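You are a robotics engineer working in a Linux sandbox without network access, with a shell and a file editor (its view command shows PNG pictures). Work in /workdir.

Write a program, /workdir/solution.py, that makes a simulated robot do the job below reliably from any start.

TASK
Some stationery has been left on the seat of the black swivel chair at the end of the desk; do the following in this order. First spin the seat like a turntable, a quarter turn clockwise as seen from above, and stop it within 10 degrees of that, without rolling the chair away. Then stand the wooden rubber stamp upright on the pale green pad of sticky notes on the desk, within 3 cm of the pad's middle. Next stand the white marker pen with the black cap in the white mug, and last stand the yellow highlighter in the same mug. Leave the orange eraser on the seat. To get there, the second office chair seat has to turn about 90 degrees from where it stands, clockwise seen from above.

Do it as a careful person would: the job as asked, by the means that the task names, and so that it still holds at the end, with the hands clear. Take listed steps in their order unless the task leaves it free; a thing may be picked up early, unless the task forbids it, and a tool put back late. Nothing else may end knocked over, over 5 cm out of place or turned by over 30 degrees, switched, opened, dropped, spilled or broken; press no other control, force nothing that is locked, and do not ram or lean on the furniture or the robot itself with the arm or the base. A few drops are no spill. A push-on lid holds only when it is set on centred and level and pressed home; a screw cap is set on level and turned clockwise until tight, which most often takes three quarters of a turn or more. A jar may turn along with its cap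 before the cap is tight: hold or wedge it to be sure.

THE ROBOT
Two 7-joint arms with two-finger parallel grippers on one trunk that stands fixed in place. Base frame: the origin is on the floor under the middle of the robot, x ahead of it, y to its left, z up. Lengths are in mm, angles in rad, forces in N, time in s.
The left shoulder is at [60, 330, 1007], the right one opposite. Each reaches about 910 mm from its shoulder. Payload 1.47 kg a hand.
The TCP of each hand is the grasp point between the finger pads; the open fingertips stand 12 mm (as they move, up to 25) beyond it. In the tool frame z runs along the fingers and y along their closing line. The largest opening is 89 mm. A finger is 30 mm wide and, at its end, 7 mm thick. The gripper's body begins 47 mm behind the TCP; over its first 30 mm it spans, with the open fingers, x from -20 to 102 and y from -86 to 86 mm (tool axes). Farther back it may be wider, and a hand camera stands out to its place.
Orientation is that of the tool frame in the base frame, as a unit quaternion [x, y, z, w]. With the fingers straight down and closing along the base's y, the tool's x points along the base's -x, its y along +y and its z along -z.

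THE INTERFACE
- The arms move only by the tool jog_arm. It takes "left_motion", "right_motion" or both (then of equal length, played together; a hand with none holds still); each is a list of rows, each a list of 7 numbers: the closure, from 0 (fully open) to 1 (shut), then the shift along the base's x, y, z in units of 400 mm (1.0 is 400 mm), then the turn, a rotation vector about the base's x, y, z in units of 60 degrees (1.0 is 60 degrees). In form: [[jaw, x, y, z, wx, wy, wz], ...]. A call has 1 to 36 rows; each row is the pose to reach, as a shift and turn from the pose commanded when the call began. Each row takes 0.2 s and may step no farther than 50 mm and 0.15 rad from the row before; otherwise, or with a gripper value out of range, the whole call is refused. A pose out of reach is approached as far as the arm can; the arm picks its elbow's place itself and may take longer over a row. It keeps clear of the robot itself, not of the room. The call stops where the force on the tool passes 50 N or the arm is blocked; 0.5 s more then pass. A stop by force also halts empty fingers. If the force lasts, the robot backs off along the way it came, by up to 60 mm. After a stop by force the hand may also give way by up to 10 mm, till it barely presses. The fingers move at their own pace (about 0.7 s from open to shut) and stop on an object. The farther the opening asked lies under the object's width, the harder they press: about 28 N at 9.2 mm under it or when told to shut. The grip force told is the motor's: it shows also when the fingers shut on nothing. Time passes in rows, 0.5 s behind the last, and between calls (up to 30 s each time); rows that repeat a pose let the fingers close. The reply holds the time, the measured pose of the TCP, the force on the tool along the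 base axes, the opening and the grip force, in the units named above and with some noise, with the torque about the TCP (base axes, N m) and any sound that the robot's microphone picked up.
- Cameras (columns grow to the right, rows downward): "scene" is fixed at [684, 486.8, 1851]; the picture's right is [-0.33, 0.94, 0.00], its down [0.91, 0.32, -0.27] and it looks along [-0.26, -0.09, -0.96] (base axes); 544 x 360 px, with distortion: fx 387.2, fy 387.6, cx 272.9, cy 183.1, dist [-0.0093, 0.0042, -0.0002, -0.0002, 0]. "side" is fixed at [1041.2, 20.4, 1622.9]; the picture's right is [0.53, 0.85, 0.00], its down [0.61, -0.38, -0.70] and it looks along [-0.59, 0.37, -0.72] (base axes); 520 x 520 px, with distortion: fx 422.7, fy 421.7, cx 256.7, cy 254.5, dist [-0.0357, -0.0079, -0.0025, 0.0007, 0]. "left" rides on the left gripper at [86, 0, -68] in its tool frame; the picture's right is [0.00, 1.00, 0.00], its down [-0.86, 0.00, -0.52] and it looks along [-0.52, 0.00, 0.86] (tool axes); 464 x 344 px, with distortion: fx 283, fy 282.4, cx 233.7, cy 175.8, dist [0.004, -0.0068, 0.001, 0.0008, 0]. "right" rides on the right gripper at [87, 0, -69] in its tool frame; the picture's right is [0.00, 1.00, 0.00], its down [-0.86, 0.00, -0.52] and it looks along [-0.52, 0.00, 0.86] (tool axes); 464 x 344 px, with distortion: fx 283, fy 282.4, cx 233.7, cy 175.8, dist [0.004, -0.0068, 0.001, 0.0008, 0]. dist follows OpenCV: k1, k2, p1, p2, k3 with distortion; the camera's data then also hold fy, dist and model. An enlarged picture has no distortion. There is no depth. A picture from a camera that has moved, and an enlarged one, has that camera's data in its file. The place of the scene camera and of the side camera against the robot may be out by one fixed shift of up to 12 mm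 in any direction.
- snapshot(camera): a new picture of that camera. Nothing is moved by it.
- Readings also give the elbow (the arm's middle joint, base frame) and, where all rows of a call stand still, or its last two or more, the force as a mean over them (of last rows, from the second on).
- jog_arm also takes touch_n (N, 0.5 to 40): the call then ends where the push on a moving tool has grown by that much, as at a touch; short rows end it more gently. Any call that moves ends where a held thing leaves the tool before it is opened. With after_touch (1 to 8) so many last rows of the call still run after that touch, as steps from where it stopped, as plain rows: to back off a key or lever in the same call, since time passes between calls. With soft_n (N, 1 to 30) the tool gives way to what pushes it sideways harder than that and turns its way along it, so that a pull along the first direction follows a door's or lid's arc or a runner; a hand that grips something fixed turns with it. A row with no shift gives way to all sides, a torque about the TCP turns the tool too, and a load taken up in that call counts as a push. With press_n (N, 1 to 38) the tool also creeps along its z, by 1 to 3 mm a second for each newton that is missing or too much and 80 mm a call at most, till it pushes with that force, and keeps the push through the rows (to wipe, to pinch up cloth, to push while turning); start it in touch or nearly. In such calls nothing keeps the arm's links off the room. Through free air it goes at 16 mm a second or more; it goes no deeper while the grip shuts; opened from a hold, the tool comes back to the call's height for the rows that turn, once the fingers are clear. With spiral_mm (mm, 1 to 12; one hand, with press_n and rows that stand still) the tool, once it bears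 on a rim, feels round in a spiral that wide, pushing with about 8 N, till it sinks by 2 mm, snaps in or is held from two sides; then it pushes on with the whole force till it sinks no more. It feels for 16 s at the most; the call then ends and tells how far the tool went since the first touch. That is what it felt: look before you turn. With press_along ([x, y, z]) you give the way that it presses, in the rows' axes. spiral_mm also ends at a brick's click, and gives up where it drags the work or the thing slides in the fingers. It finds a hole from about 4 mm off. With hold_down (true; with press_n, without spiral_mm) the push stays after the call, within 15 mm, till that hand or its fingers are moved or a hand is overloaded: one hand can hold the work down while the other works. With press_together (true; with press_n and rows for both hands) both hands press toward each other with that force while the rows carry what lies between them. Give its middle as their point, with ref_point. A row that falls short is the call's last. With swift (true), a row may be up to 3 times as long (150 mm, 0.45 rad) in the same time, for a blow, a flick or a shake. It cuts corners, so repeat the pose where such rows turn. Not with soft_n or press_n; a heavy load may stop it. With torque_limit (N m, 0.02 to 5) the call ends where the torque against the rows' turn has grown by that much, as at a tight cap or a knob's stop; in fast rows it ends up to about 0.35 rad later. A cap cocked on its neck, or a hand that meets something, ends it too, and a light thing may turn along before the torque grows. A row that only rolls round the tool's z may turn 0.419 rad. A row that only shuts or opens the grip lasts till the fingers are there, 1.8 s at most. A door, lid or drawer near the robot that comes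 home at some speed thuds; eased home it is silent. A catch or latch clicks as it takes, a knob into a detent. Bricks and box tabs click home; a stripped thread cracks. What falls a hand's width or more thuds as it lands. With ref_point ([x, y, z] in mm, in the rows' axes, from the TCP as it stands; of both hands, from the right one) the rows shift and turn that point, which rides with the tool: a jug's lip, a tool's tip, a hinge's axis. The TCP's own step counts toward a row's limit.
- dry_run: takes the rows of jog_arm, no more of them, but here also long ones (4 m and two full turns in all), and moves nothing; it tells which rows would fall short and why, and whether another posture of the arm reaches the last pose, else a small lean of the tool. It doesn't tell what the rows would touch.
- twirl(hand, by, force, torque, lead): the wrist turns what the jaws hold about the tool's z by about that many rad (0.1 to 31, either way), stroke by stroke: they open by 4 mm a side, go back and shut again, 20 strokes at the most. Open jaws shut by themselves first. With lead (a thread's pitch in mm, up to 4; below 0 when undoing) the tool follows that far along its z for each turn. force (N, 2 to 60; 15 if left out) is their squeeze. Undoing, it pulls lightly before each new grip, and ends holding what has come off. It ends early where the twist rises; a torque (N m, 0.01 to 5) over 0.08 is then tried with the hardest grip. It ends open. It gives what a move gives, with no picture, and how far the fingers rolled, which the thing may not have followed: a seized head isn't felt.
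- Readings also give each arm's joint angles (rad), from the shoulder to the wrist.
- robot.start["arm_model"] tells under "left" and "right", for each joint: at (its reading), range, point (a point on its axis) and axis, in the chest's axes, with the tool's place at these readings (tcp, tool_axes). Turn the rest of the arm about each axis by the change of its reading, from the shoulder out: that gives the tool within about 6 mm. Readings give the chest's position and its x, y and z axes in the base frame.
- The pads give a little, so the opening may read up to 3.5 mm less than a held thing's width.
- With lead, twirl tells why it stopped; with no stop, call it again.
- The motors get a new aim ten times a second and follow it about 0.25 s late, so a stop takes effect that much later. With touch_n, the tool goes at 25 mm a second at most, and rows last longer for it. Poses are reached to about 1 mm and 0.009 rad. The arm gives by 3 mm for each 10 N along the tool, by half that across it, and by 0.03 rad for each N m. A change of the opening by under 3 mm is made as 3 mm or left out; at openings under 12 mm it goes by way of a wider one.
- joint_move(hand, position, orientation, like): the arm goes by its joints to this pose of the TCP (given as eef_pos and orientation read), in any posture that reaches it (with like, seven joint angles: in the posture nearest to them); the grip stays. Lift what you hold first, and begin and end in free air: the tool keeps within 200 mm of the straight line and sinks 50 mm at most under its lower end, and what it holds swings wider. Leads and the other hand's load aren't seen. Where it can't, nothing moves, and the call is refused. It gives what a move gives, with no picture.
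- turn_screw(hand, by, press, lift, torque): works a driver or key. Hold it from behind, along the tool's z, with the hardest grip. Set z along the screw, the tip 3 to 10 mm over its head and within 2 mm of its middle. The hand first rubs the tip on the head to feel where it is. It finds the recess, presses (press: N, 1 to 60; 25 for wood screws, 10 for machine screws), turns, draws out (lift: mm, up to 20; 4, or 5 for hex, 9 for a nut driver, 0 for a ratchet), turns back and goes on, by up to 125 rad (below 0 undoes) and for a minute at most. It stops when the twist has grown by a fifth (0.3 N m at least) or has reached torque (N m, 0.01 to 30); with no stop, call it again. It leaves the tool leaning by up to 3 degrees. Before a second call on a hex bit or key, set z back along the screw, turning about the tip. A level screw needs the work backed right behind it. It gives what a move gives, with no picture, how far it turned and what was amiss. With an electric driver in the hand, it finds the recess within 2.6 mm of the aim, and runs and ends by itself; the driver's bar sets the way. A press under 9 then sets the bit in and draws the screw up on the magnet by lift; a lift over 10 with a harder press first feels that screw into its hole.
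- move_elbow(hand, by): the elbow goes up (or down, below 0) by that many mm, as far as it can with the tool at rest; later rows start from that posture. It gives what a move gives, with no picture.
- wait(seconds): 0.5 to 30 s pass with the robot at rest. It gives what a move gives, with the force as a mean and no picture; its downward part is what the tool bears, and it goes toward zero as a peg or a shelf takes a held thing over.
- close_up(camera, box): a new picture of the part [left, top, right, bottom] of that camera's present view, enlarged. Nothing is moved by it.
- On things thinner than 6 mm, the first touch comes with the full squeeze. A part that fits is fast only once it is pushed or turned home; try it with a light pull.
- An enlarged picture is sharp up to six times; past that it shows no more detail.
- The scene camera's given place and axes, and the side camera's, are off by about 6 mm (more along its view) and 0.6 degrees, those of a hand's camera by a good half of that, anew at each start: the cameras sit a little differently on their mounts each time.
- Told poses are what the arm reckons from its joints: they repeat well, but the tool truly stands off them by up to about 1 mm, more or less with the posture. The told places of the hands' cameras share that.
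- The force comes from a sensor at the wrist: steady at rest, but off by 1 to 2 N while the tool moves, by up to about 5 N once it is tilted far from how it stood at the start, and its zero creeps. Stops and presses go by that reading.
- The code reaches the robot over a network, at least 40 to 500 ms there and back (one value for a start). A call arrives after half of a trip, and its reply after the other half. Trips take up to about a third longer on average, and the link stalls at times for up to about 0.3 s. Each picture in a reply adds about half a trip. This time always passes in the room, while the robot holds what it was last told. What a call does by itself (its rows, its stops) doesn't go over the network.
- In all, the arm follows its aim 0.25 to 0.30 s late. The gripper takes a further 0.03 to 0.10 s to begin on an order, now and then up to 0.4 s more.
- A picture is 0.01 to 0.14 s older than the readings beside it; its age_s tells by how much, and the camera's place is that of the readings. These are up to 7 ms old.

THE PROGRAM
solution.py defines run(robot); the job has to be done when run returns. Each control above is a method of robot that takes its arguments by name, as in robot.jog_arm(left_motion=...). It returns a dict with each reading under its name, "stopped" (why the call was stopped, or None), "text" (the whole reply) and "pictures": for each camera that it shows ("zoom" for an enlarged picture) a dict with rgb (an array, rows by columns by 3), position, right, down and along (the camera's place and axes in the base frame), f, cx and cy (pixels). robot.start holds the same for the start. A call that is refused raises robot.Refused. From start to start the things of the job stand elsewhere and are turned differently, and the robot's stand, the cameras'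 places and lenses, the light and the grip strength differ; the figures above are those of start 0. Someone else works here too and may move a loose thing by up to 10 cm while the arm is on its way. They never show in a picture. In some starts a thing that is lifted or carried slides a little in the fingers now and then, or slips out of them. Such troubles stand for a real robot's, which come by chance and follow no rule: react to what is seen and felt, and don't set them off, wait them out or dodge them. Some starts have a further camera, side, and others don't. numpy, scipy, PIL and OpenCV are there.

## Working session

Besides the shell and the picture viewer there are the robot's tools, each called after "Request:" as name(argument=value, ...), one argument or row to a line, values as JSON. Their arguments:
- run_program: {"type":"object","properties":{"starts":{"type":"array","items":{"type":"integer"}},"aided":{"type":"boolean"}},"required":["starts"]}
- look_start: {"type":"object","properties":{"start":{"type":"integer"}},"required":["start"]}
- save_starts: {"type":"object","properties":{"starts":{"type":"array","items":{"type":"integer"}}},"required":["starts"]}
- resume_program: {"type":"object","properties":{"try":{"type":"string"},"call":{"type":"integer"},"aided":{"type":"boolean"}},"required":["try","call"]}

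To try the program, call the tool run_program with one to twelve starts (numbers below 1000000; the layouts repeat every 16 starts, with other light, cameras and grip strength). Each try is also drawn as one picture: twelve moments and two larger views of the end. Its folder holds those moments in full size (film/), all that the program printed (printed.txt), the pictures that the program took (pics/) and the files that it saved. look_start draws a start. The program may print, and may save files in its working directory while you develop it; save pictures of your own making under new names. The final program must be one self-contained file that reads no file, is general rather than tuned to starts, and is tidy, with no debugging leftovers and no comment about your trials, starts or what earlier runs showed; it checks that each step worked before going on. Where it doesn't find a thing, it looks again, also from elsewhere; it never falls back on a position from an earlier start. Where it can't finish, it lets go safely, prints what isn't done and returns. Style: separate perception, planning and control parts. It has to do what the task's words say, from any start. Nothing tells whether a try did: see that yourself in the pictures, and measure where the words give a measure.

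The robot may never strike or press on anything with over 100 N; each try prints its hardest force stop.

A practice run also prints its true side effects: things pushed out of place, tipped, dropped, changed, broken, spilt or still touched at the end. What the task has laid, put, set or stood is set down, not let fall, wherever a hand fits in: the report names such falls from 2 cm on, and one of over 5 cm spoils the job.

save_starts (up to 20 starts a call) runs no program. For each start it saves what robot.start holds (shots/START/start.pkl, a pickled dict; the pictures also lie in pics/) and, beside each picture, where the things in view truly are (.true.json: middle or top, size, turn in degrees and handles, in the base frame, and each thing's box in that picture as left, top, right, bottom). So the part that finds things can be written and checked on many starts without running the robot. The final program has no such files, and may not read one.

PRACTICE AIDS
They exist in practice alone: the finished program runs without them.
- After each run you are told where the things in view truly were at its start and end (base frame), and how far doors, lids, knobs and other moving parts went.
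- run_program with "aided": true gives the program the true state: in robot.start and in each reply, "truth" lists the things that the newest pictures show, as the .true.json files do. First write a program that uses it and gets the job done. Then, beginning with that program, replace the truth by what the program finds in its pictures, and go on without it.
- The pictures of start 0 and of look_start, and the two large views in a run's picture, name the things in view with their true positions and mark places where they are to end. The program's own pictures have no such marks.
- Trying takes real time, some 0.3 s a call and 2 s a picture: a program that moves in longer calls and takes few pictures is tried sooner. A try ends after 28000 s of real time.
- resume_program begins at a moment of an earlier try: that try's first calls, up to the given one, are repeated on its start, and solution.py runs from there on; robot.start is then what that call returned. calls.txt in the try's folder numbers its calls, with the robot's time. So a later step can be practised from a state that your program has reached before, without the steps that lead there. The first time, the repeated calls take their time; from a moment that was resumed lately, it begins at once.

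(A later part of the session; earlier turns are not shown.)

View /tmp/a.png

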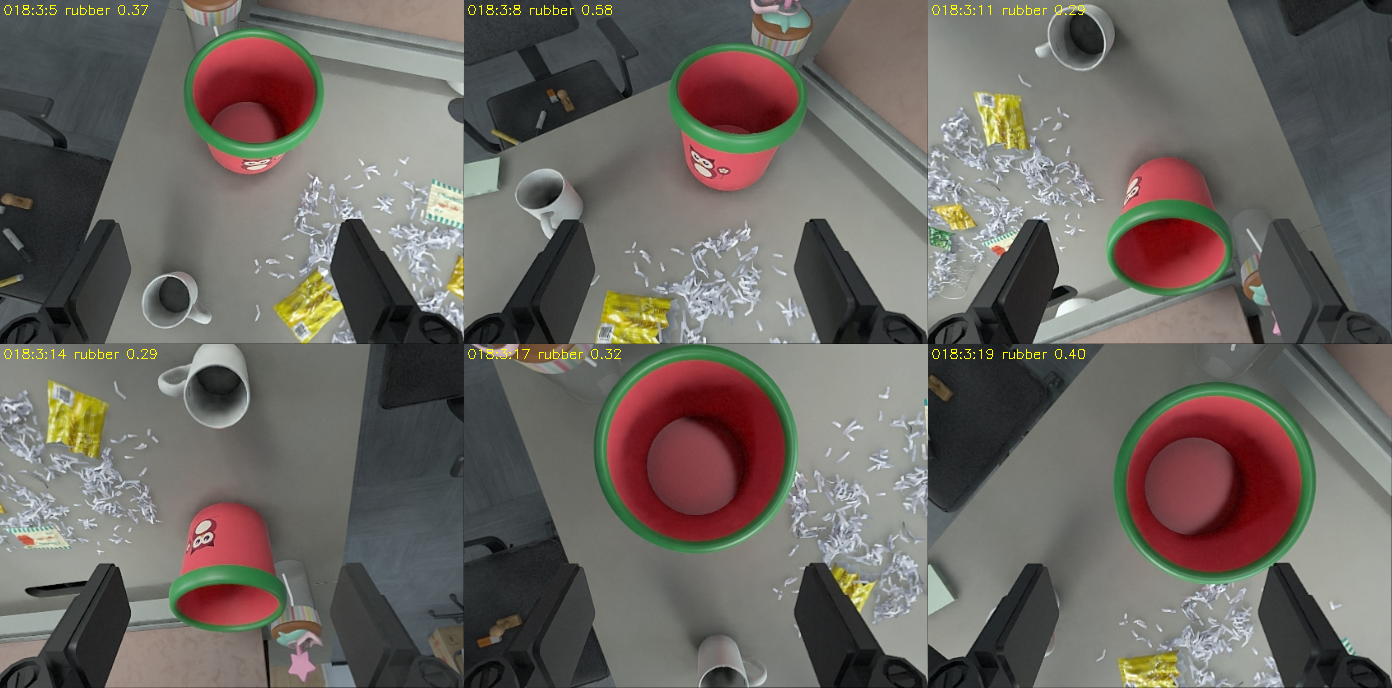

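View /workdir/runs/018_start9/film.png

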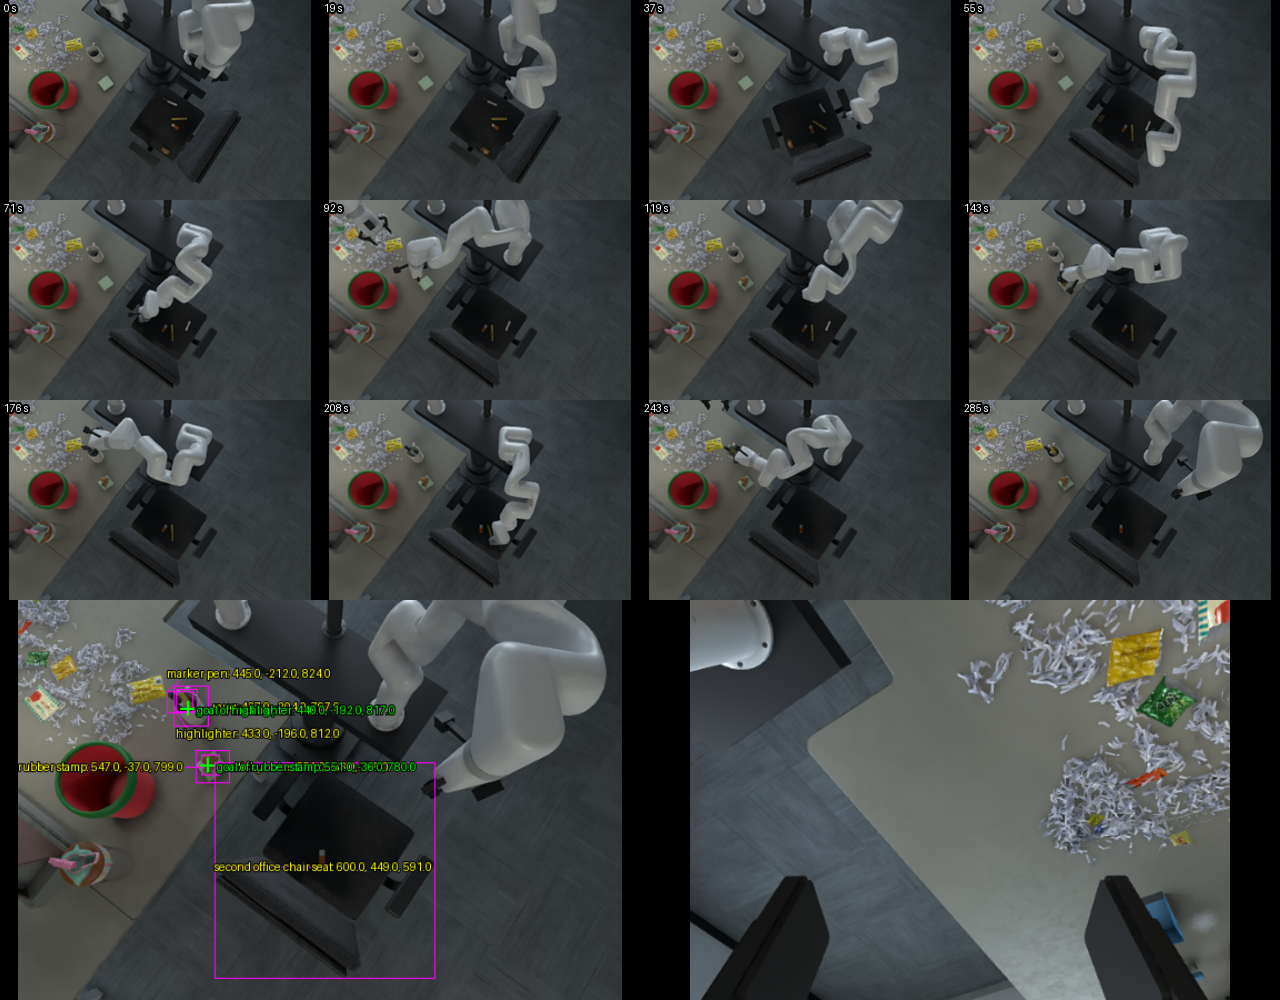

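```bash
cd /workdir; ls; wc -l src/*; cat src/a_common.py src/b_perception.py
```

```text
dev
my
pics
runs
shots
solution.py
src
start0
  183 src/a_common.py
  400 src/b_perception.py
  526 src/c_planning.py
  186 src/d_control.py
  335 src/e_job.py
 1630 total
"""Spin the chair's seat a quarter turn, then move the stamp to the pad and the pens to the mug.

Parts: shapes and geometry, perception, planning, control, and the job itself.
Lengths are in mm, angles in rad, forces in N, all in the robot's base frame.
"""
import itertools
from dataclasses import dataclass, field, replace

import cv2
import numpy as np
from scipy.spatial import cKDTree
from scipy.spatial.transform import Rotation

# ======================================================================================
# Shapes and geometry
# ======================================================================================

UP = np.array([0.0, 0.0, 1.0])
EAST, NORTH = np.array([1.0, 0.0, 0.0]), np.array([0.0, 1.0, 0.0])
DEG = np.pi / 180

# The chair in its own frame: origin on the floor under the swivel, y toward the backrest.
SEAT_TOP, SEAT_OUTLINE_Z = 466.0, 445.0
SEAT_HALF_WIDTH, SEAT_FRONT, SEAT_REAR = 230.0, -230.0, 203.0
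ARMREST_IN, ARMREST_OUT, ARMREST_FRONT, ARMREST_REAR = 250.0, 312.0, -128.0, 96.0
ARMREST_TOP, ARMREST_UNDER = 667.0, 638.0
POST_IN, POST_OUT, POST_HALF_WIDTH = 268.0, 287.0, 18.0
SPINE_HALF_WIDTH, SPINE_FRONT, SPINE_REAR = 33.0, 238.0, 250.0
BACK_HALF_WIDTH, BACK_HALF_THICKNESS, BACK_BULGE = 210.0, 23.0, 20.0
BACK_FOOT, BACK_HEAD = np.array([0.0, 225.0, 588.0]), np.array([0.0, 263.0, 997.0])
BACK_HEIGHT = float(np.linalg.norm(BACK_HEAD - BACK_FOOT))

DESK_TOP, DESK_END = 750.0, 480.0  # its end reaches so far from the corner by the chair
PAD_SIDE, PAD_TOP = 76.0, DESK_TOP + 10.0
MUG_RADIUS, MUG_BORE, MUG_HANDLE_REACH = 39.0, 35.0, 78.0
MUG_FLOOR, MUG_RIM = DESK_TOP + 7.0, DESK_TOP + 95.0
BIN_RADIUS, BIN_RIM = 118.0, DESK_TOP + 190.0

STAMP, MARKER, HIGHLIGHTER, ERASER = "rubber stamp", "marker pen", "highlighter", "eraser"
LENGTH = {STAMP: 78.0, MARKER: 135.0, HIGHLIGHTER: 122.0, ERASER: 62.0}
RADIUS = {STAMP: 16.0, MARKER: 9.0, HIGHLIGHTER: 8.5, ERASER: 11.0}
MARKER_BODY = (7.0, 86.0)  # its white part, from the foot
STAMP_BLOCK = np.array([60.0, 28.0, 20.0])
STAMP_KNOB_Z = LENGTH[STAMP] - RADIUS[STAMP]

FULL_OPENING = 89.0


class Trouble(Exception):
    """A step could not be carried out as planned."""


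def ramp(x, low, high):
    return np.clip((x - low) / (high - low), 0, 1)


def unit(v):
    v = np.asarray(v, float)
    return v / np.maximum(np.linalg.norm(v, axis=-1, keepdims=True), 1e-9)


def turn(axis, angle):
    return Rotation.from_rotvec(unit(axis) * angle).as_matrix()


def heading(angle):
    return np.array([np.cos(angle), np.sin(angle), 0.0])


def azimuth(v):
    return float(np.arctan2(v[1], v[0]))


def wrap(angle):
    return (angle + np.pi) % (2 * np.pi) - np.pi


def at_height(p, z):
    return np.array([p[0], p[1], z], float)


def frame(z, x_hint):
    """Axes whose z is given and whose x lies as near x_hint as it can."""
    z = unit(z)
    x = unit(x_hint - np.dot(x_hint, z) * z)
    return np.column_stack([x, np.cross(z, x), z])


@dataclass
class Pose:
    p: np.ndarray
    R: np.ndarray = field(default_factory=lambda: np.eye(3))

    def __matmul__(self, other):
        return Pose(self.p + self.R @ other.p, self.R @ other.R)

    def inverse(self):
        return Pose(-self.R.T @ self.p, self.R.T)

    def apply(self, points):
        return np.asarray(points, float) @ self.R.T + self.p

    def shifted(self, by):
        return Pose(self.p + by, self.R)

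    def turned(self, axis, angle, about):
        R = turn(axis, angle)
        return Pose(about + R @ (self.p - about), R @ self.R)

    def distance_to(self, other):
        return float(np.linalg.norm(other.p - self.p))

    def angle_to(self, other):
        return float(Rotation.from_matrix(other.R @ self.R.T).magnitude())

    def toward(self, other, share):
        twist = Rotation.from_matrix(other.R @ self.R.T).as_rotvec()
        return Pose(self.p + share * (other.p - self.p),
                    Rotation.from_rotvec(share * twist).as_matrix() @ self.R)


def chair_pose(x, y, yaw):
    return Pose(np.array([x, y, 0.0]), turn(UP, yaw))


def backrest_pose():
    return Pose(BACK_FOOT, frame(BACK_HEAD - BACK_FOOT, EAST))


def yaw_of(pose):
    return azimuth(pose.R[:, 0])


@dataclass
class Thing:
    """A pen or the stamp. Its frame has the origin at its foot and z toward its cap or knob."""
    name: str
    pose: Pose
    support: float = SEAT_TOP

    @property
    def axis(self):
        return self.pose.R[:, 2]

    @property
    def middle(self):
        return self.pose.p + self.axis * LENGTH[self.name] / 2

    @property
    def upright(self):
        return self.axis[2] > np.cos(15 * DEG)

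    def balls(self):
        """Rows of x, y, z, radius that cover it."""
        if self.name == STAMP:
            local = [[x, 0, 11, 15] for x in (-19, 0, 19)] + [[0, 0, 34, 11], [0, 0, STAMP_KNOB_Z, 16]]
        else:
            radius = RADIUS[self.name]
            local = [[0, 0, z, radius] for z in np.linspace(6, LENGTH[self.name] - 6, 12)]
        local = np.array(local, float)
        return np.column_stack([self.pose.apply(local[:, :3]), local[:, 3]])


@dataclass
class Room:
    """Where things were last seen. The desk's pose is that of its corner by the chair."""
    chair: Pose = None
    desk: Pose = None
    bin: np.ndarray = None
    pad: np.ndarray = None
    mug: np.ndarray = None
    things: dict = field(default_factory=dict)

    def place_of(self, name):
        """Where a thing is to be stood."""
        return self.pad if name == STAMP else self.mug

    def shift_place(self, name, place):
        """Set where the thing's pad or mug is; what stands there goes along."""
        for thing in self.things.values():
            if thing.support == place[2]:
                thing.pose = thing.pose.shifted(place - self.place_of(name))
        setattr(self, "pad" if name == STAMP else "mug", place)

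# ======================================================================================
# Perception
# ======================================================================================

# Tones, from a pixel's log brightness and its log ratios of red to green and green to blue.
# An edge of a thing shows as a step of about 1 or more in its tone. ANY is a step either way.
DARK, BRIGHT, WHITE, ANY, YELLOW, WOOD, ORANGE, MINT, GREEN = range(9)
TONES = {
    DARK: lambda light, rg, gb: -3 * light,
    BRIGHT: lambda light, rg, gb: 3 * light - 3 * np.maximum(np.abs(rg) + np.abs(gb) - 0.25, 0),
    WHITE: lambda light, rg, gb: 1.7 * light - 3.5 * ramp(gb, 0.2, 0.6),
    ANY: lambda light, rg, gb: 3 * light,
    YELLOW: lambda light, rg, gb: 2.5 * ramp(gb - 1.5 * rg, 0.12, 0.5) * ramp(rg, -0.13, -0.03),
    WOOD: lambda light, rg, gb: (2.5 * ramp(rg, 0.05, 0.2) * ramp(gb, 0.08, 0.25) * ramp(rg, 0.56, 0.44)
                                 * ramp(gb - 1.5 * rg, 0.35, 0.15)),
    ORANGE: lambda light, rg, gb: 2.5 * ramp(rg, 0.3, 0.5) * ramp(gb, 0.35, 0.6),
    MINT: lambda light, rg, gb: 1.5 * light - 12 * np.clip(rg, -0.22, 0.06) * ramp(gb, 0.45, 0.3),
    GREEN: lambda light, rg, gb: 2.5 * ramp(-rg, 0.25, 0.5) * ramp(gb, 0.1, 0.3),
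}


class View:
    """A picture, freed of distortion, with its camera."""

    def __init__(self, picture):
        self.place = np.array(picture["position"], float)
        self.axes = np.array([picture["right"], picture["down"], picture["along"]], float)
        self.focal = np.array([picture["f"], picture.get("fy", picture["f"])], float)
        self.centre = np.array([picture["cx"], picture["cy"]], float)
        rgb = np.asarray(picture["rgb"], np.float32)
        self.size = np.array(rgb.shape[1::-1])
        if picture.get("dist") is not None and np.any(picture["dist"]):
            K = np.array([[self.focal[0], 0, self.centre[0]], [0, self.focal[1], self.centre[1]], [0, 0, 1]])
            maps = cv2.initUndistortRectifyMap(K, np.array(picture["dist"], float), None, K, rgb.shape[1::-1], cv2.CV_32FC1)
            rgb = cv2.remap(rgb, *maps, cv2.INTER_LINEAR, borderMode=cv2.BORDER_REPLICATE)
        red, green, blue = np.log(cv2.GaussianBlur(rgb, (0, 0), 0.8) + 6).transpose(2, 0, 1)
        self.colour = (np.log(rgb.mean(2) + 6), red - green, green - blue)
        self._tones = {}

    def project(self, points):
        local = (np.asarray(points, float) - self.place) @ self.axes.T
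        return local[..., :2] / np.maximum(local[..., 2:], 1.0) * self.focal + self.centre

    def shows(self, points, border=0):
        pixels = self.project(points)
        return np.all((pixels >= border) & (pixels <= self.size - 1 - border), -1)

    def pixel_size(self, point):
        return float(np.linalg.norm(point - self.place) / self.focal[0])

    def sample(self, tone, pixels, blur):
        """The tone at rows of pixels, blurred by so many pixels."""
        key = tone, round(blur, 1)
        if key not in self._tones:
            self._tones[key] = cv2.GaussianBlur(TONES[tone](*self.colour).astype(np.float32), (0, 0), key[1])
        return cv2.remap(self._tones[key], np.ascontiguousarray(pixels, np.float32), None, cv2.INTER_LINEAR,
                         borderMode=cv2.BORDER_REPLICATE)


class Outline:
    """Short pieces of a thing's edges, in its own frame, each with the tone on its inner side.

    A piece runs along a step through a point, at a radius from it. It shows when just one of its
    two faces is turned to the camera.
    """

    def __init__(self):
        self.pieces = []

    def _add(self, tone, point, step, out, faces, radius=0.0, depth=99.0):
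        self.pieces.append(np.concatenate([point, step, out, *faces, [radius, depth, tone]]))
        return self

    def line(self, tone, a, b, out, faces, count, weight=1.0):
        a, b = np.array(a, float), np.array(b, float)
        for share in (np.arange(count) + 0.5) / count:
            self._add(tone, a + share * (b - a), weight * (b - a) / count, out, faces)
        return self

    def block(self, tone, low, high, spacing, corner=0.0, weight=1.0, within=Pose(np.zeros(3))):
        """The silhouette of a box whose edges stop short of its rounded corners."""
        bounds, axes = np.array([low, high], float), within.R.T
        for along, first, second in itertools.product(range(3), (0, 1), (0, 1)):
            i, j = (along + 1) % 3, (along + 2) % 3
            ends = bounds + [[corner], [-corner]]
            ends[:, i], ends[:, j] = bounds[first, i], bounds[second, j]
            length = ends[1, along] - ends[0, along]
            if length > spacing / 3:
                faces = (2 * first - 1) * axes[i], (2 * second - 1) * axes[j]
                self.line(tone, *within.apply(ends), sum(faces), faces, int(np.ceil(length / spacing)), weight)
        return self

    def rod(self, tone, low, high, radius, count):
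        """The two sides of a round part along z."""
        for share, side in itertools.product((np.arange(count) + 0.5) / count, (-1, 1)):
            self._add(tone, (low + share * (high - low)) * UP, (high - low) / count * UP, side * ASKEW, (UP, -UP), radius)
        return self

    def ring(self, tone, z, radius, count, out, faces, depth=99.0, weight=1.0):
        """A circle about z. Its outward direction and its faces are given as (radial, z) pairs."""
        for angle in np.arange(count) * 2 * np.pi / count:
            radial = heading(angle)
            self._add(tone, radius * radial + z * UP, np.cross(UP, radial) * weight * 2 * np.pi * radius / count,
                      out[0] * radial + out[1] * UP, [r * radial + h * UP for r, h in faces], depth=depth)
        return self

    def ball(self, tone, centre, radius):
        for direction, side in itertools.product(itertools.product((1, 0, -1), repeat=3), (-1, 1)):
            if direction > (0, 0, 0):
                step = unit(direction)
                self._add(tone, centre, step * radius / 3, side * ASKEW, (step, -step), radius)
        return self

    def match(self, view, p, R, width, hidden=None):
        """How well the view bears the outline out at each pose, from -1 to 1.

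        Tones are compared at the given width on either side of the edges.
        """
        pieces = np.array(self.pieces, np.float32)
        point, step, out, first, second = (pieces[:, k:k + 3] for k in range(0, 15, 3))
        radius, depth, tones = pieces[:, 15:].T
        pixel = view.pixel_size(p.mean(0))
        width = max(width, 1.2 * pixel)
        eye = np.einsum("pji,pj->pi", R, view.place - p).astype(np.float32)
        rays = point - eye[:, None]
        normal = np.cross(step, rays)
        span = np.sqrt(np.einsum("pmi,pmi->pm", normal, normal)) + 1e-6
        normal *= (np.sign(np.einsum("pmi,mi->pm", normal, out)) / span)[..., None]
        weight = span * ((np.einsum("pmi,mi->pm", rays, first) < 0) ^ (np.einsum("pmi,mi->pm", rays, second) < 0))
        to_camera = (view.axes @ R).transpose(0, 2, 1).astype(np.float32)
        rays, normal = rays @ to_camera, normal @ to_camera
        sides = []
        for offset in (radius - np.minimum(width, depth), radius + np.float32(width)):
            local = rays + offset[:, None] * normal
            sides.append(local[..., :2] / np.maximum(local[..., 2:], 1) * view.focal.astype(np.float32)
                         + view.centre.astype(np.float32))
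        contrast = np.zeros_like(span)
        for tone in np.unique(tones).astype(int):
            inner, outer = (view.sample(tone, side[:, tones == tone], 0.5 * width / pixel) for side in sides)
            contrast[:, tones == tone] = np.abs(inner - outer) if tone == ANY else inner - outer
        across, down = sides[1][..., 0], sides[1][..., 1]
        contrast *= (across > 0) & (down > 0) & (across < view.size[0] - 1) & (down < view.size[1] - 1)
        if hidden:
            contrast *= ~hidden(view, point @ R.transpose(0, 2, 1) + p[:, None])
        return (weight * contrast / np.sqrt(1 + contrast ** 2)).sum(1) / (weight.sum(1) + 1e-6)


ASKEW = unit([0.83, 0.51, 0.23])  # parallel to none of the outlines' steps
SILHOUETTE_TOP, SILHOUETTE_FOOT = ((1, 1), ((1, 0), (0, 1))), ((1, -1), ((1, 0), (0, -1)))
FROM_ABOVE, FROM_OUTSIDE = ((0, 1), (0, 0)), ((1, 0), (0, 0))


def chair_outline():
    shape = Outline().block(DARK, [-SEAT_HALF_WIDTH, SEAT_FRONT, SEAT_OUTLINE_Z - 1],
                            [SEAT_HALF_WIDTH, SEAT_REAR, SEAT_OUTLINE_Z], 70, corner=45)
    for side in (-1, 1):
        left, right = sorted([side * ARMREST_IN, side * ARMREST_OUT])
        shape.block(DARK, [left + 3, ARMREST_FRONT, ARMREST_UNDER], [right - 3, ARMREST_REAR, ARMREST_TOP - 3], 45, corner=12)
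        left, right = sorted([side * POST_IN, side * POST_OUT])
        shape.block(DARK, [left, -POST_HALF_WIDTH, 440], [right, POST_HALF_WIDTH, 610], 40, corner=30, weight=4)
    shape.block(DARK, [-SPINE_HALF_WIDTH, SPINE_FRONT, 420], [SPINE_HALF_WIDTH, SPINE_REAR, 580], 40, corner=30, weight=4)
    corner = np.array([BACK_HALF_WIDTH, BACK_HALF_THICKNESS, 0])
    return shape.block(DARK, -corner, corner + BACK_HEIGHT * UP, 110, corner=45, weight=0.5, within=backrest_pose())


def desk_outline():
    """The corner nearest the chair; the top stretches from there along x and against y."""
    return (Outline().line(BRIGHT, [10, 0, 0], [520, 0, 0], NORTH, (UP, 0 * UP), 14)
            .line(BRIGHT, [0, -10, 0], [0, -360, 0], -EAST, (UP, 0 * UP), 10))


def pad_outline():
    return Outline().block(MINT, [-PAD_SIDE / 2, -PAD_SIDE / 2, DESK_TOP - PAD_TOP + 4], [PAD_SIDE / 2, PAD_SIDE / 2, 0], 16, corner=2)


def mug_outline():
    height, lip = MUG_RIM - DESK_TOP, (MUG_RADIUS - MUG_BORE) / 2
    return (Outline().ring(BRIGHT, height, MUG_RADIUS, 24, *SILHOUETTE_TOP, depth=lip)
            .ring(BRIGHT, height, MUG_BORE, 24, (-1, 0), FROM_ABOVE, depth=lip)
            .rod(ANY, 6, height, MUG_RADIUS, 5).ring(ANY, 2, MUG_RADIUS - 1, 16, *SILHOUETTE_FOOT))


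def bin_outline():
    return (Outline().ring(GREEN, 0, BIN_RADIUS, 24, (1, 0), FROM_ABOVE, depth=10)
            .ring(GREEN, 0, BIN_RADIUS - 22, 24, (-1, 0), FROM_ABOVE, depth=10))


def thing_outline(name, on_seat):
    length, radius, shape = LENGTH[name], RADIUS[name], Outline()
    if name == STAMP:
        shape.block(WOOD, STAMP_BLOCK * [-0.5, -0.5, 0.3], STAMP_BLOCK * [0.5, 0.5, 1], 13, corner=2)
        return shape.rod(WOOD, STAMP_BLOCK[2] + 4, STAMP_KNOB_Z - radius - 3, 7, 2).ball(WOOD, STAMP_KNOB_Z * UP, radius)
    if name == ERASER:
        return (shape.block(ORANGE, [-5, -radius, 0], [1, radius, 40], 12)
                .block(WHITE, [-5, -radius, 40], [1, radius, length], 12, weight=0.5))
    if name == HIGHLIGHTER:
        return (shape.rod(YELLOW, 8, length - 3, radius, 9).ring(YELLOW, 8, radius, 8, (0, -1), FROM_OUTSIDE)
                .ring(YELLOW, length, radius - 1, 8, *SILHOUETTE_TOP)
                .rod(WHITE, 1, 8, radius - 0.5, 1).ring(WHITE, 0, radius - 1, 8, *SILHOUETTE_FOOT))
    low, high = MARKER_BODY
    if on_seat:
        return (shape.rod(WHITE, low, high, radius, 7).ring(WHITE, low, radius, 8, (0, -1), FROM_OUTSIDE)
                .ring(WHITE, high, radius, 8, (0, 1), FROM_OUTSIDE))
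    return (shape.rod(ANY, low, high, radius, 7).ring(BRIGHT, low, radius, 12, (0, -1), FROM_OUTSIDE, weight=5)
            .ring(BRIGHT, high, radius, 12, (0, 1), FROM_OUTSIDE, weight=5)
            .rod(DARK, 1, low - 1, radius, 1).ring(DARK, 0, radius, 12, *SILHOUETTE_FOOT, depth=low / 2)
            .rod(DARK, high + 2, length - 2, radius + 0.5, 5).ring(DARK, length, radius, 8, *SILHOUETTE_TOP))


@dataclass
class Search:
    """Poses around a guess: shifted along, and turned about, the axes of a hub, within six limits.

    Steps are as fine as a width in mm; turns count by the lever.
    """
    guess: Pose
    hub: Pose
    limits: tuple
    lever: float

    def poses(self, moves):
        turns = Rotation.from_rotvec(moves[:, 3:] @ self.hub.R.T / self.lever).as_matrix()
        return self.hub.p + moves[:, :3] @ self.hub.R.T + turns @ (self.guess.p - self.hub.p), turns @ self.guess.R

    def run(self, rate, coarse, fine, keep=5):
        """The best (score, pose) pairs under rate(places, axes, width), best first."""
        reach = np.array(self.limits, float) * np.repeat([1, self.lever], 3)
        grid = np.stack(np.meshgrid(*[np.linspace(-r, r, 1 + 2 * int(np.ceil(r / coarse))) for r in reach]), -1).reshape(-1, 6)
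        scores = np.concatenate([rate(*self.poses(part), coarse) for part in np.array_split(grid, 1 + len(grid) // 2000)])
        rng, found = np.random.default_rng(0), []
        for _ in range(min(keep, len(grid))):
            best = grid[scores.argmax()]
            scores[np.abs(grid - best).max(1) < 2.5 * coarse] = -2
            for spread in np.geomspace(0.8 * coarse, 0.15 * fine, 7):
                moves = np.clip(best + spread * rng.normal(size=(120, 6)) * (reach > 0), -reach, reach)
                best = moves[np.argsort(-rate(*self.poses(moves), max(fine, spread)))[:8]].mean(0)
            p, R = self.poses(best[None])
            found.append((float(rate(p, R, fine)[0]), Pose(p[0], R[0])))
        return sorted(found, key=lambda pair: -pair[0])


def fit(views, outline, search, coarse, fine, keep=5, hidden=None, doubt=lambda p, R: 0):
    """Poses of the outline that the views bear out together, less the doubt in them: (score, pose) pairs."""
    def rate(p, R, width):
        return np.mean([outline.match(view, p, R, width, hidden) for view in views], 0) - doubt(p, R)

    return search.run(rate, coarse, fine, keep)


def surest(fits, least):
    """The pose of the best fit, if its score is convincing."""
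    score, pose = max(fits, key=lambda pair: pair[0])
    return pose if score >= least else None


@dataclass
class Area:
    """A level rectangle: its middle and axes, and how far it reaches along x and y."""
    pose: Pose
    reach: tuple

    def search(self, guess, spin, lever):
        return Search(guess, self.pose, (*self.reach, 0, 0, 0, spin), lever)

    def holds(self, points, slack=0.0):
        return np.all(np.abs(self.pose.inverse().apply(points)[..., :2]) <= np.add(self.reach, slack), -1)


def around(place, reach):
    return Area(Pose(np.array(place, float)), (reach, reach))


def seat_area(chair):
    return Area(Pose(at_height(chair.apply([0, (SEAT_FRONT + SEAT_REAR) / 2, 0]), SEAT_TOP), chair.R),
                (SEAT_HALF_WIDTH - 15, (SEAT_REAR - SEAT_FRONT) / 2 - 15))


def desk_area(desk):
    return Area(Pose(at_height(desk.apply([DESK_END / 2, -DESK_END / 2, 0]), DESK_TOP), desk.R), (DESK_END / 2, DESK_END / 2))


# What the arms can work on lies in front of the robot: a chair to its left, a desk's corner about its middle.
CHAIR_RANGE = Area(Pose(np.array([560.0, 350.0, 0.0])), (250, 350))
DESK_RANGE = Area(Pose(np.array([300.0, 0.0, DESK_TOP])), (170, 280))


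def find_chair(views, near=None):
    if near is None:
        return surest(fit(views, chair_outline(), CHAIR_RANGE.search(CHAIR_RANGE.pose, np.pi, 300), 26, 5, keep=8), 0.3)
    return surest(fit(views, chair_outline(), around(near.p, 50).search(near, 30 * DEG, 300), 16, 4, keep=3), 0.3)


def find_desk(views):
    return surest(fit(views, desk_outline(), DESK_RANGE.search(DESK_RANGE.pose, 0.2, 300), 14, 6), 0.4)


def find_bin(views, desk):
    area = around(at_height(desk.apply([DESK_END, -DESK_END / 2, 0]), BIN_RIM), 330)
    pose = surest(fit(views, bin_outline(), area.search(area.pose, 0, 100), 12, 6), 0.15)
    return pose and pose.p


def find_place(views, name, area, expected=None):
    """The middle of the pad's top (for the stamp) or of the mug's floor. Where expected, less of it need show."""
    def doubt(p, R):
        return 0 if expected is None else -0.15 * ramp(np.linalg.norm((p - expected)[:, :2], axis=1), 26, 16)

    if name == STAMP:
        search = area.search(Pose(at_height(area.pose.p, PAD_TOP)), np.pi / 4, 40)
        pose = surest(fit(views, pad_outline(), search, 9, 2.5, doubt=doubt), 0.6)
        return pose and pose.p
    search = area.search(Pose(at_height(area.pose.p, DESK_TOP)), 0, 40)
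    pose = surest(fit(views, mug_outline(), search, 4, 1.5, keep=10, doubt=doubt), 0.46)
    return pose and at_height(pose.p, MUG_FLOOR)


def resting(name, place, lying):
    """The pose of a thing whose middle is over the place, which is on its support."""
    if not lying:
        return Pose(place)
    height = {STAMP: 15.0, ERASER: 9.0}.get(name, RADIUS[name])
    return Pose(place + height * UP - EAST * LENGTH[name] / 2, frame(EAST, NORTH if name == STAMP else UP))


def cap_forward(view, marker):
    """The marker's pose, turned about its white body if the cap's faint streak lies at the other end."""
    def streak(pose):
        across = unit(np.cross(pose.R[:, 2], view.place - pose.p))
        strip = pose.apply(np.linspace(MARKER_BODY[1] + 10, LENGTH[MARKER] - 7, 16)[:, None, None] * UP)
        light = view.sample(ANY, view.project(strip + np.linspace(-15, 15, 31)[:, None] * across), 0.6)
        return np.abs(np.median(np.gradient(cv2.GaussianBlur(light, (0, 0), 1.0), axis=1), 0)).mean()

    return max(marker, marker.turned(UP, np.pi, marker.apply(np.mean(MARKER_BODY) * UP)), key=streak)


CONVINCING = {STAMP: 0.42, MARKER: 0.58, HIGHLIGHTER: 0.45, ERASER: 0.48}


def find_resting(views, name, area):
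    """The thing, if it lies on the area or, for the stamp, stands there."""
    support, fits = area.pose.p[2], []
    for lying in (True, False)[:1 + (name == STAMP)]:
        search = area.search(resting(name, area.pose.p, lying), np.pi if lying else np.pi / 2, LENGTH[name] / 3)
        fits += fit(views, thing_outline(name, support == SEAT_TOP), search, 8, 2, keep=6)
    pose = surest(fits, CONVINCING[name])
    if pose and name == MARKER and support == SEAT_TOP:
        pose = cap_forward(views[-1], pose)
    return pose and Thing(name, pose, support)


def find_held(views, load, tool):
    """The load in the tool's frame, which may have slid and swung between the fingers."""
    guess, grip = tool @ load.pose, load.pose.inverse().p

    def by_fingers(view, points):
        local = tool.inverse().apply(points)
        return (np.abs(local[..., 0]) < 17) & (local[..., 2] < 27) & (abs(tool.inverse().apply(view.place)[1]) > 50)

    def doubt(p, R):
        return 0.0002 * np.sum((p + R @ grip - tool.p) ** 2, 1) + 0.3 * np.sum((R[:, :, 2] - guess.R[:, 2]) ** 2, 1)

    search = Search(guess, tool, (20, 4, 14, 0, 35 * DEG, 0), 0.8 * LENGTH[load.name])
    pose = surest(fit(views, thing_outline(load.name, False), search, 5, 1.5, 4, by_fingers, doubt), 0.17 if load.name == STAMP else 0.33)
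    return pose and Thing(load.name, tool.inverse() @ pose)


def find_in_mug(views, name, mug):
    """A pen that stands on the mug's floor, either way up, and leans within its rim."""
    length, play = LENGTH[name], MUG_BORE - RADIUS[name] + 6

    def by_wall(view, points):
        depth = np.maximum(MUG_RIM - points[..., 2:], 0)
        crossing = points + (view.place - points) * depth / (view.place[2] - points[..., 2:])
        return (depth[..., 0] > 0) & (np.linalg.norm((crossing - mug)[..., :2], axis=-1) > MUG_BORE - 3)

    def doubt(p, R):
        levels = [p + R[:, :, 2] * (z - p[:, 2:]) / R[:, 2:, 2] for z in (MUG_FLOOR, MUG_RIM)]
        return ramp(np.linalg.norm((np.array(levels) - mug)[..., :2], axis=-1).max(0), play, play + 20)

    fits = []
    for guess in (Pose(mug), Pose(mug + length * UP, turn(EAST, np.pi))):
        search = Search(guess, Pose(mug), (play, play, 0, 32 * DEG, 32 * DEG, 0), 70)
        fits += fit(views, thing_outline(name, False), search, 8, 2, 4, by_wall, doubt)
    pose = surest(fits, 0.2)
    return pose and Thing(name, pose, MUG_FLOOR)


def find_bare_patches(view, area):
    """Poses of strips on the desk, a pen long, where nothing shows: no thing and no edge."""
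    steps = [np.arange(-reach, reach, 20.0) for reach in area.reach]
    patches = [area.pose @ Pose(np.array([x, y, 0]), R) for R in [turn(UP, angle * DEG) for angle in range(0, 180, 30)]
               for x, y in itertools.product(*steps)]
    strip = np.array([[x, y, 0] for x in np.linspace(-80, 80, 33) for y in np.linspace(-40, 40, 17)])
    points = np.array([patch.apply(strip) for patch in patches])
    pixels = view.project(points)
    rough = sum(np.abs(view.sample(tone, pixels, 1.0) - view.sample(tone, pixels, 4.0)) for tone in (ANY, YELLOW)).max(1)
    level = np.abs(view.sample(ANY, pixels, 4.0).mean(1) - np.median(view.sample(ANY, pixels, 4.0)))
    inside = area.holds(points).all(1) & view.shows(points).all(1)
    return list(itertools.compress(patches, inside & (rough < 0.25) & (level < 1.0)))
```

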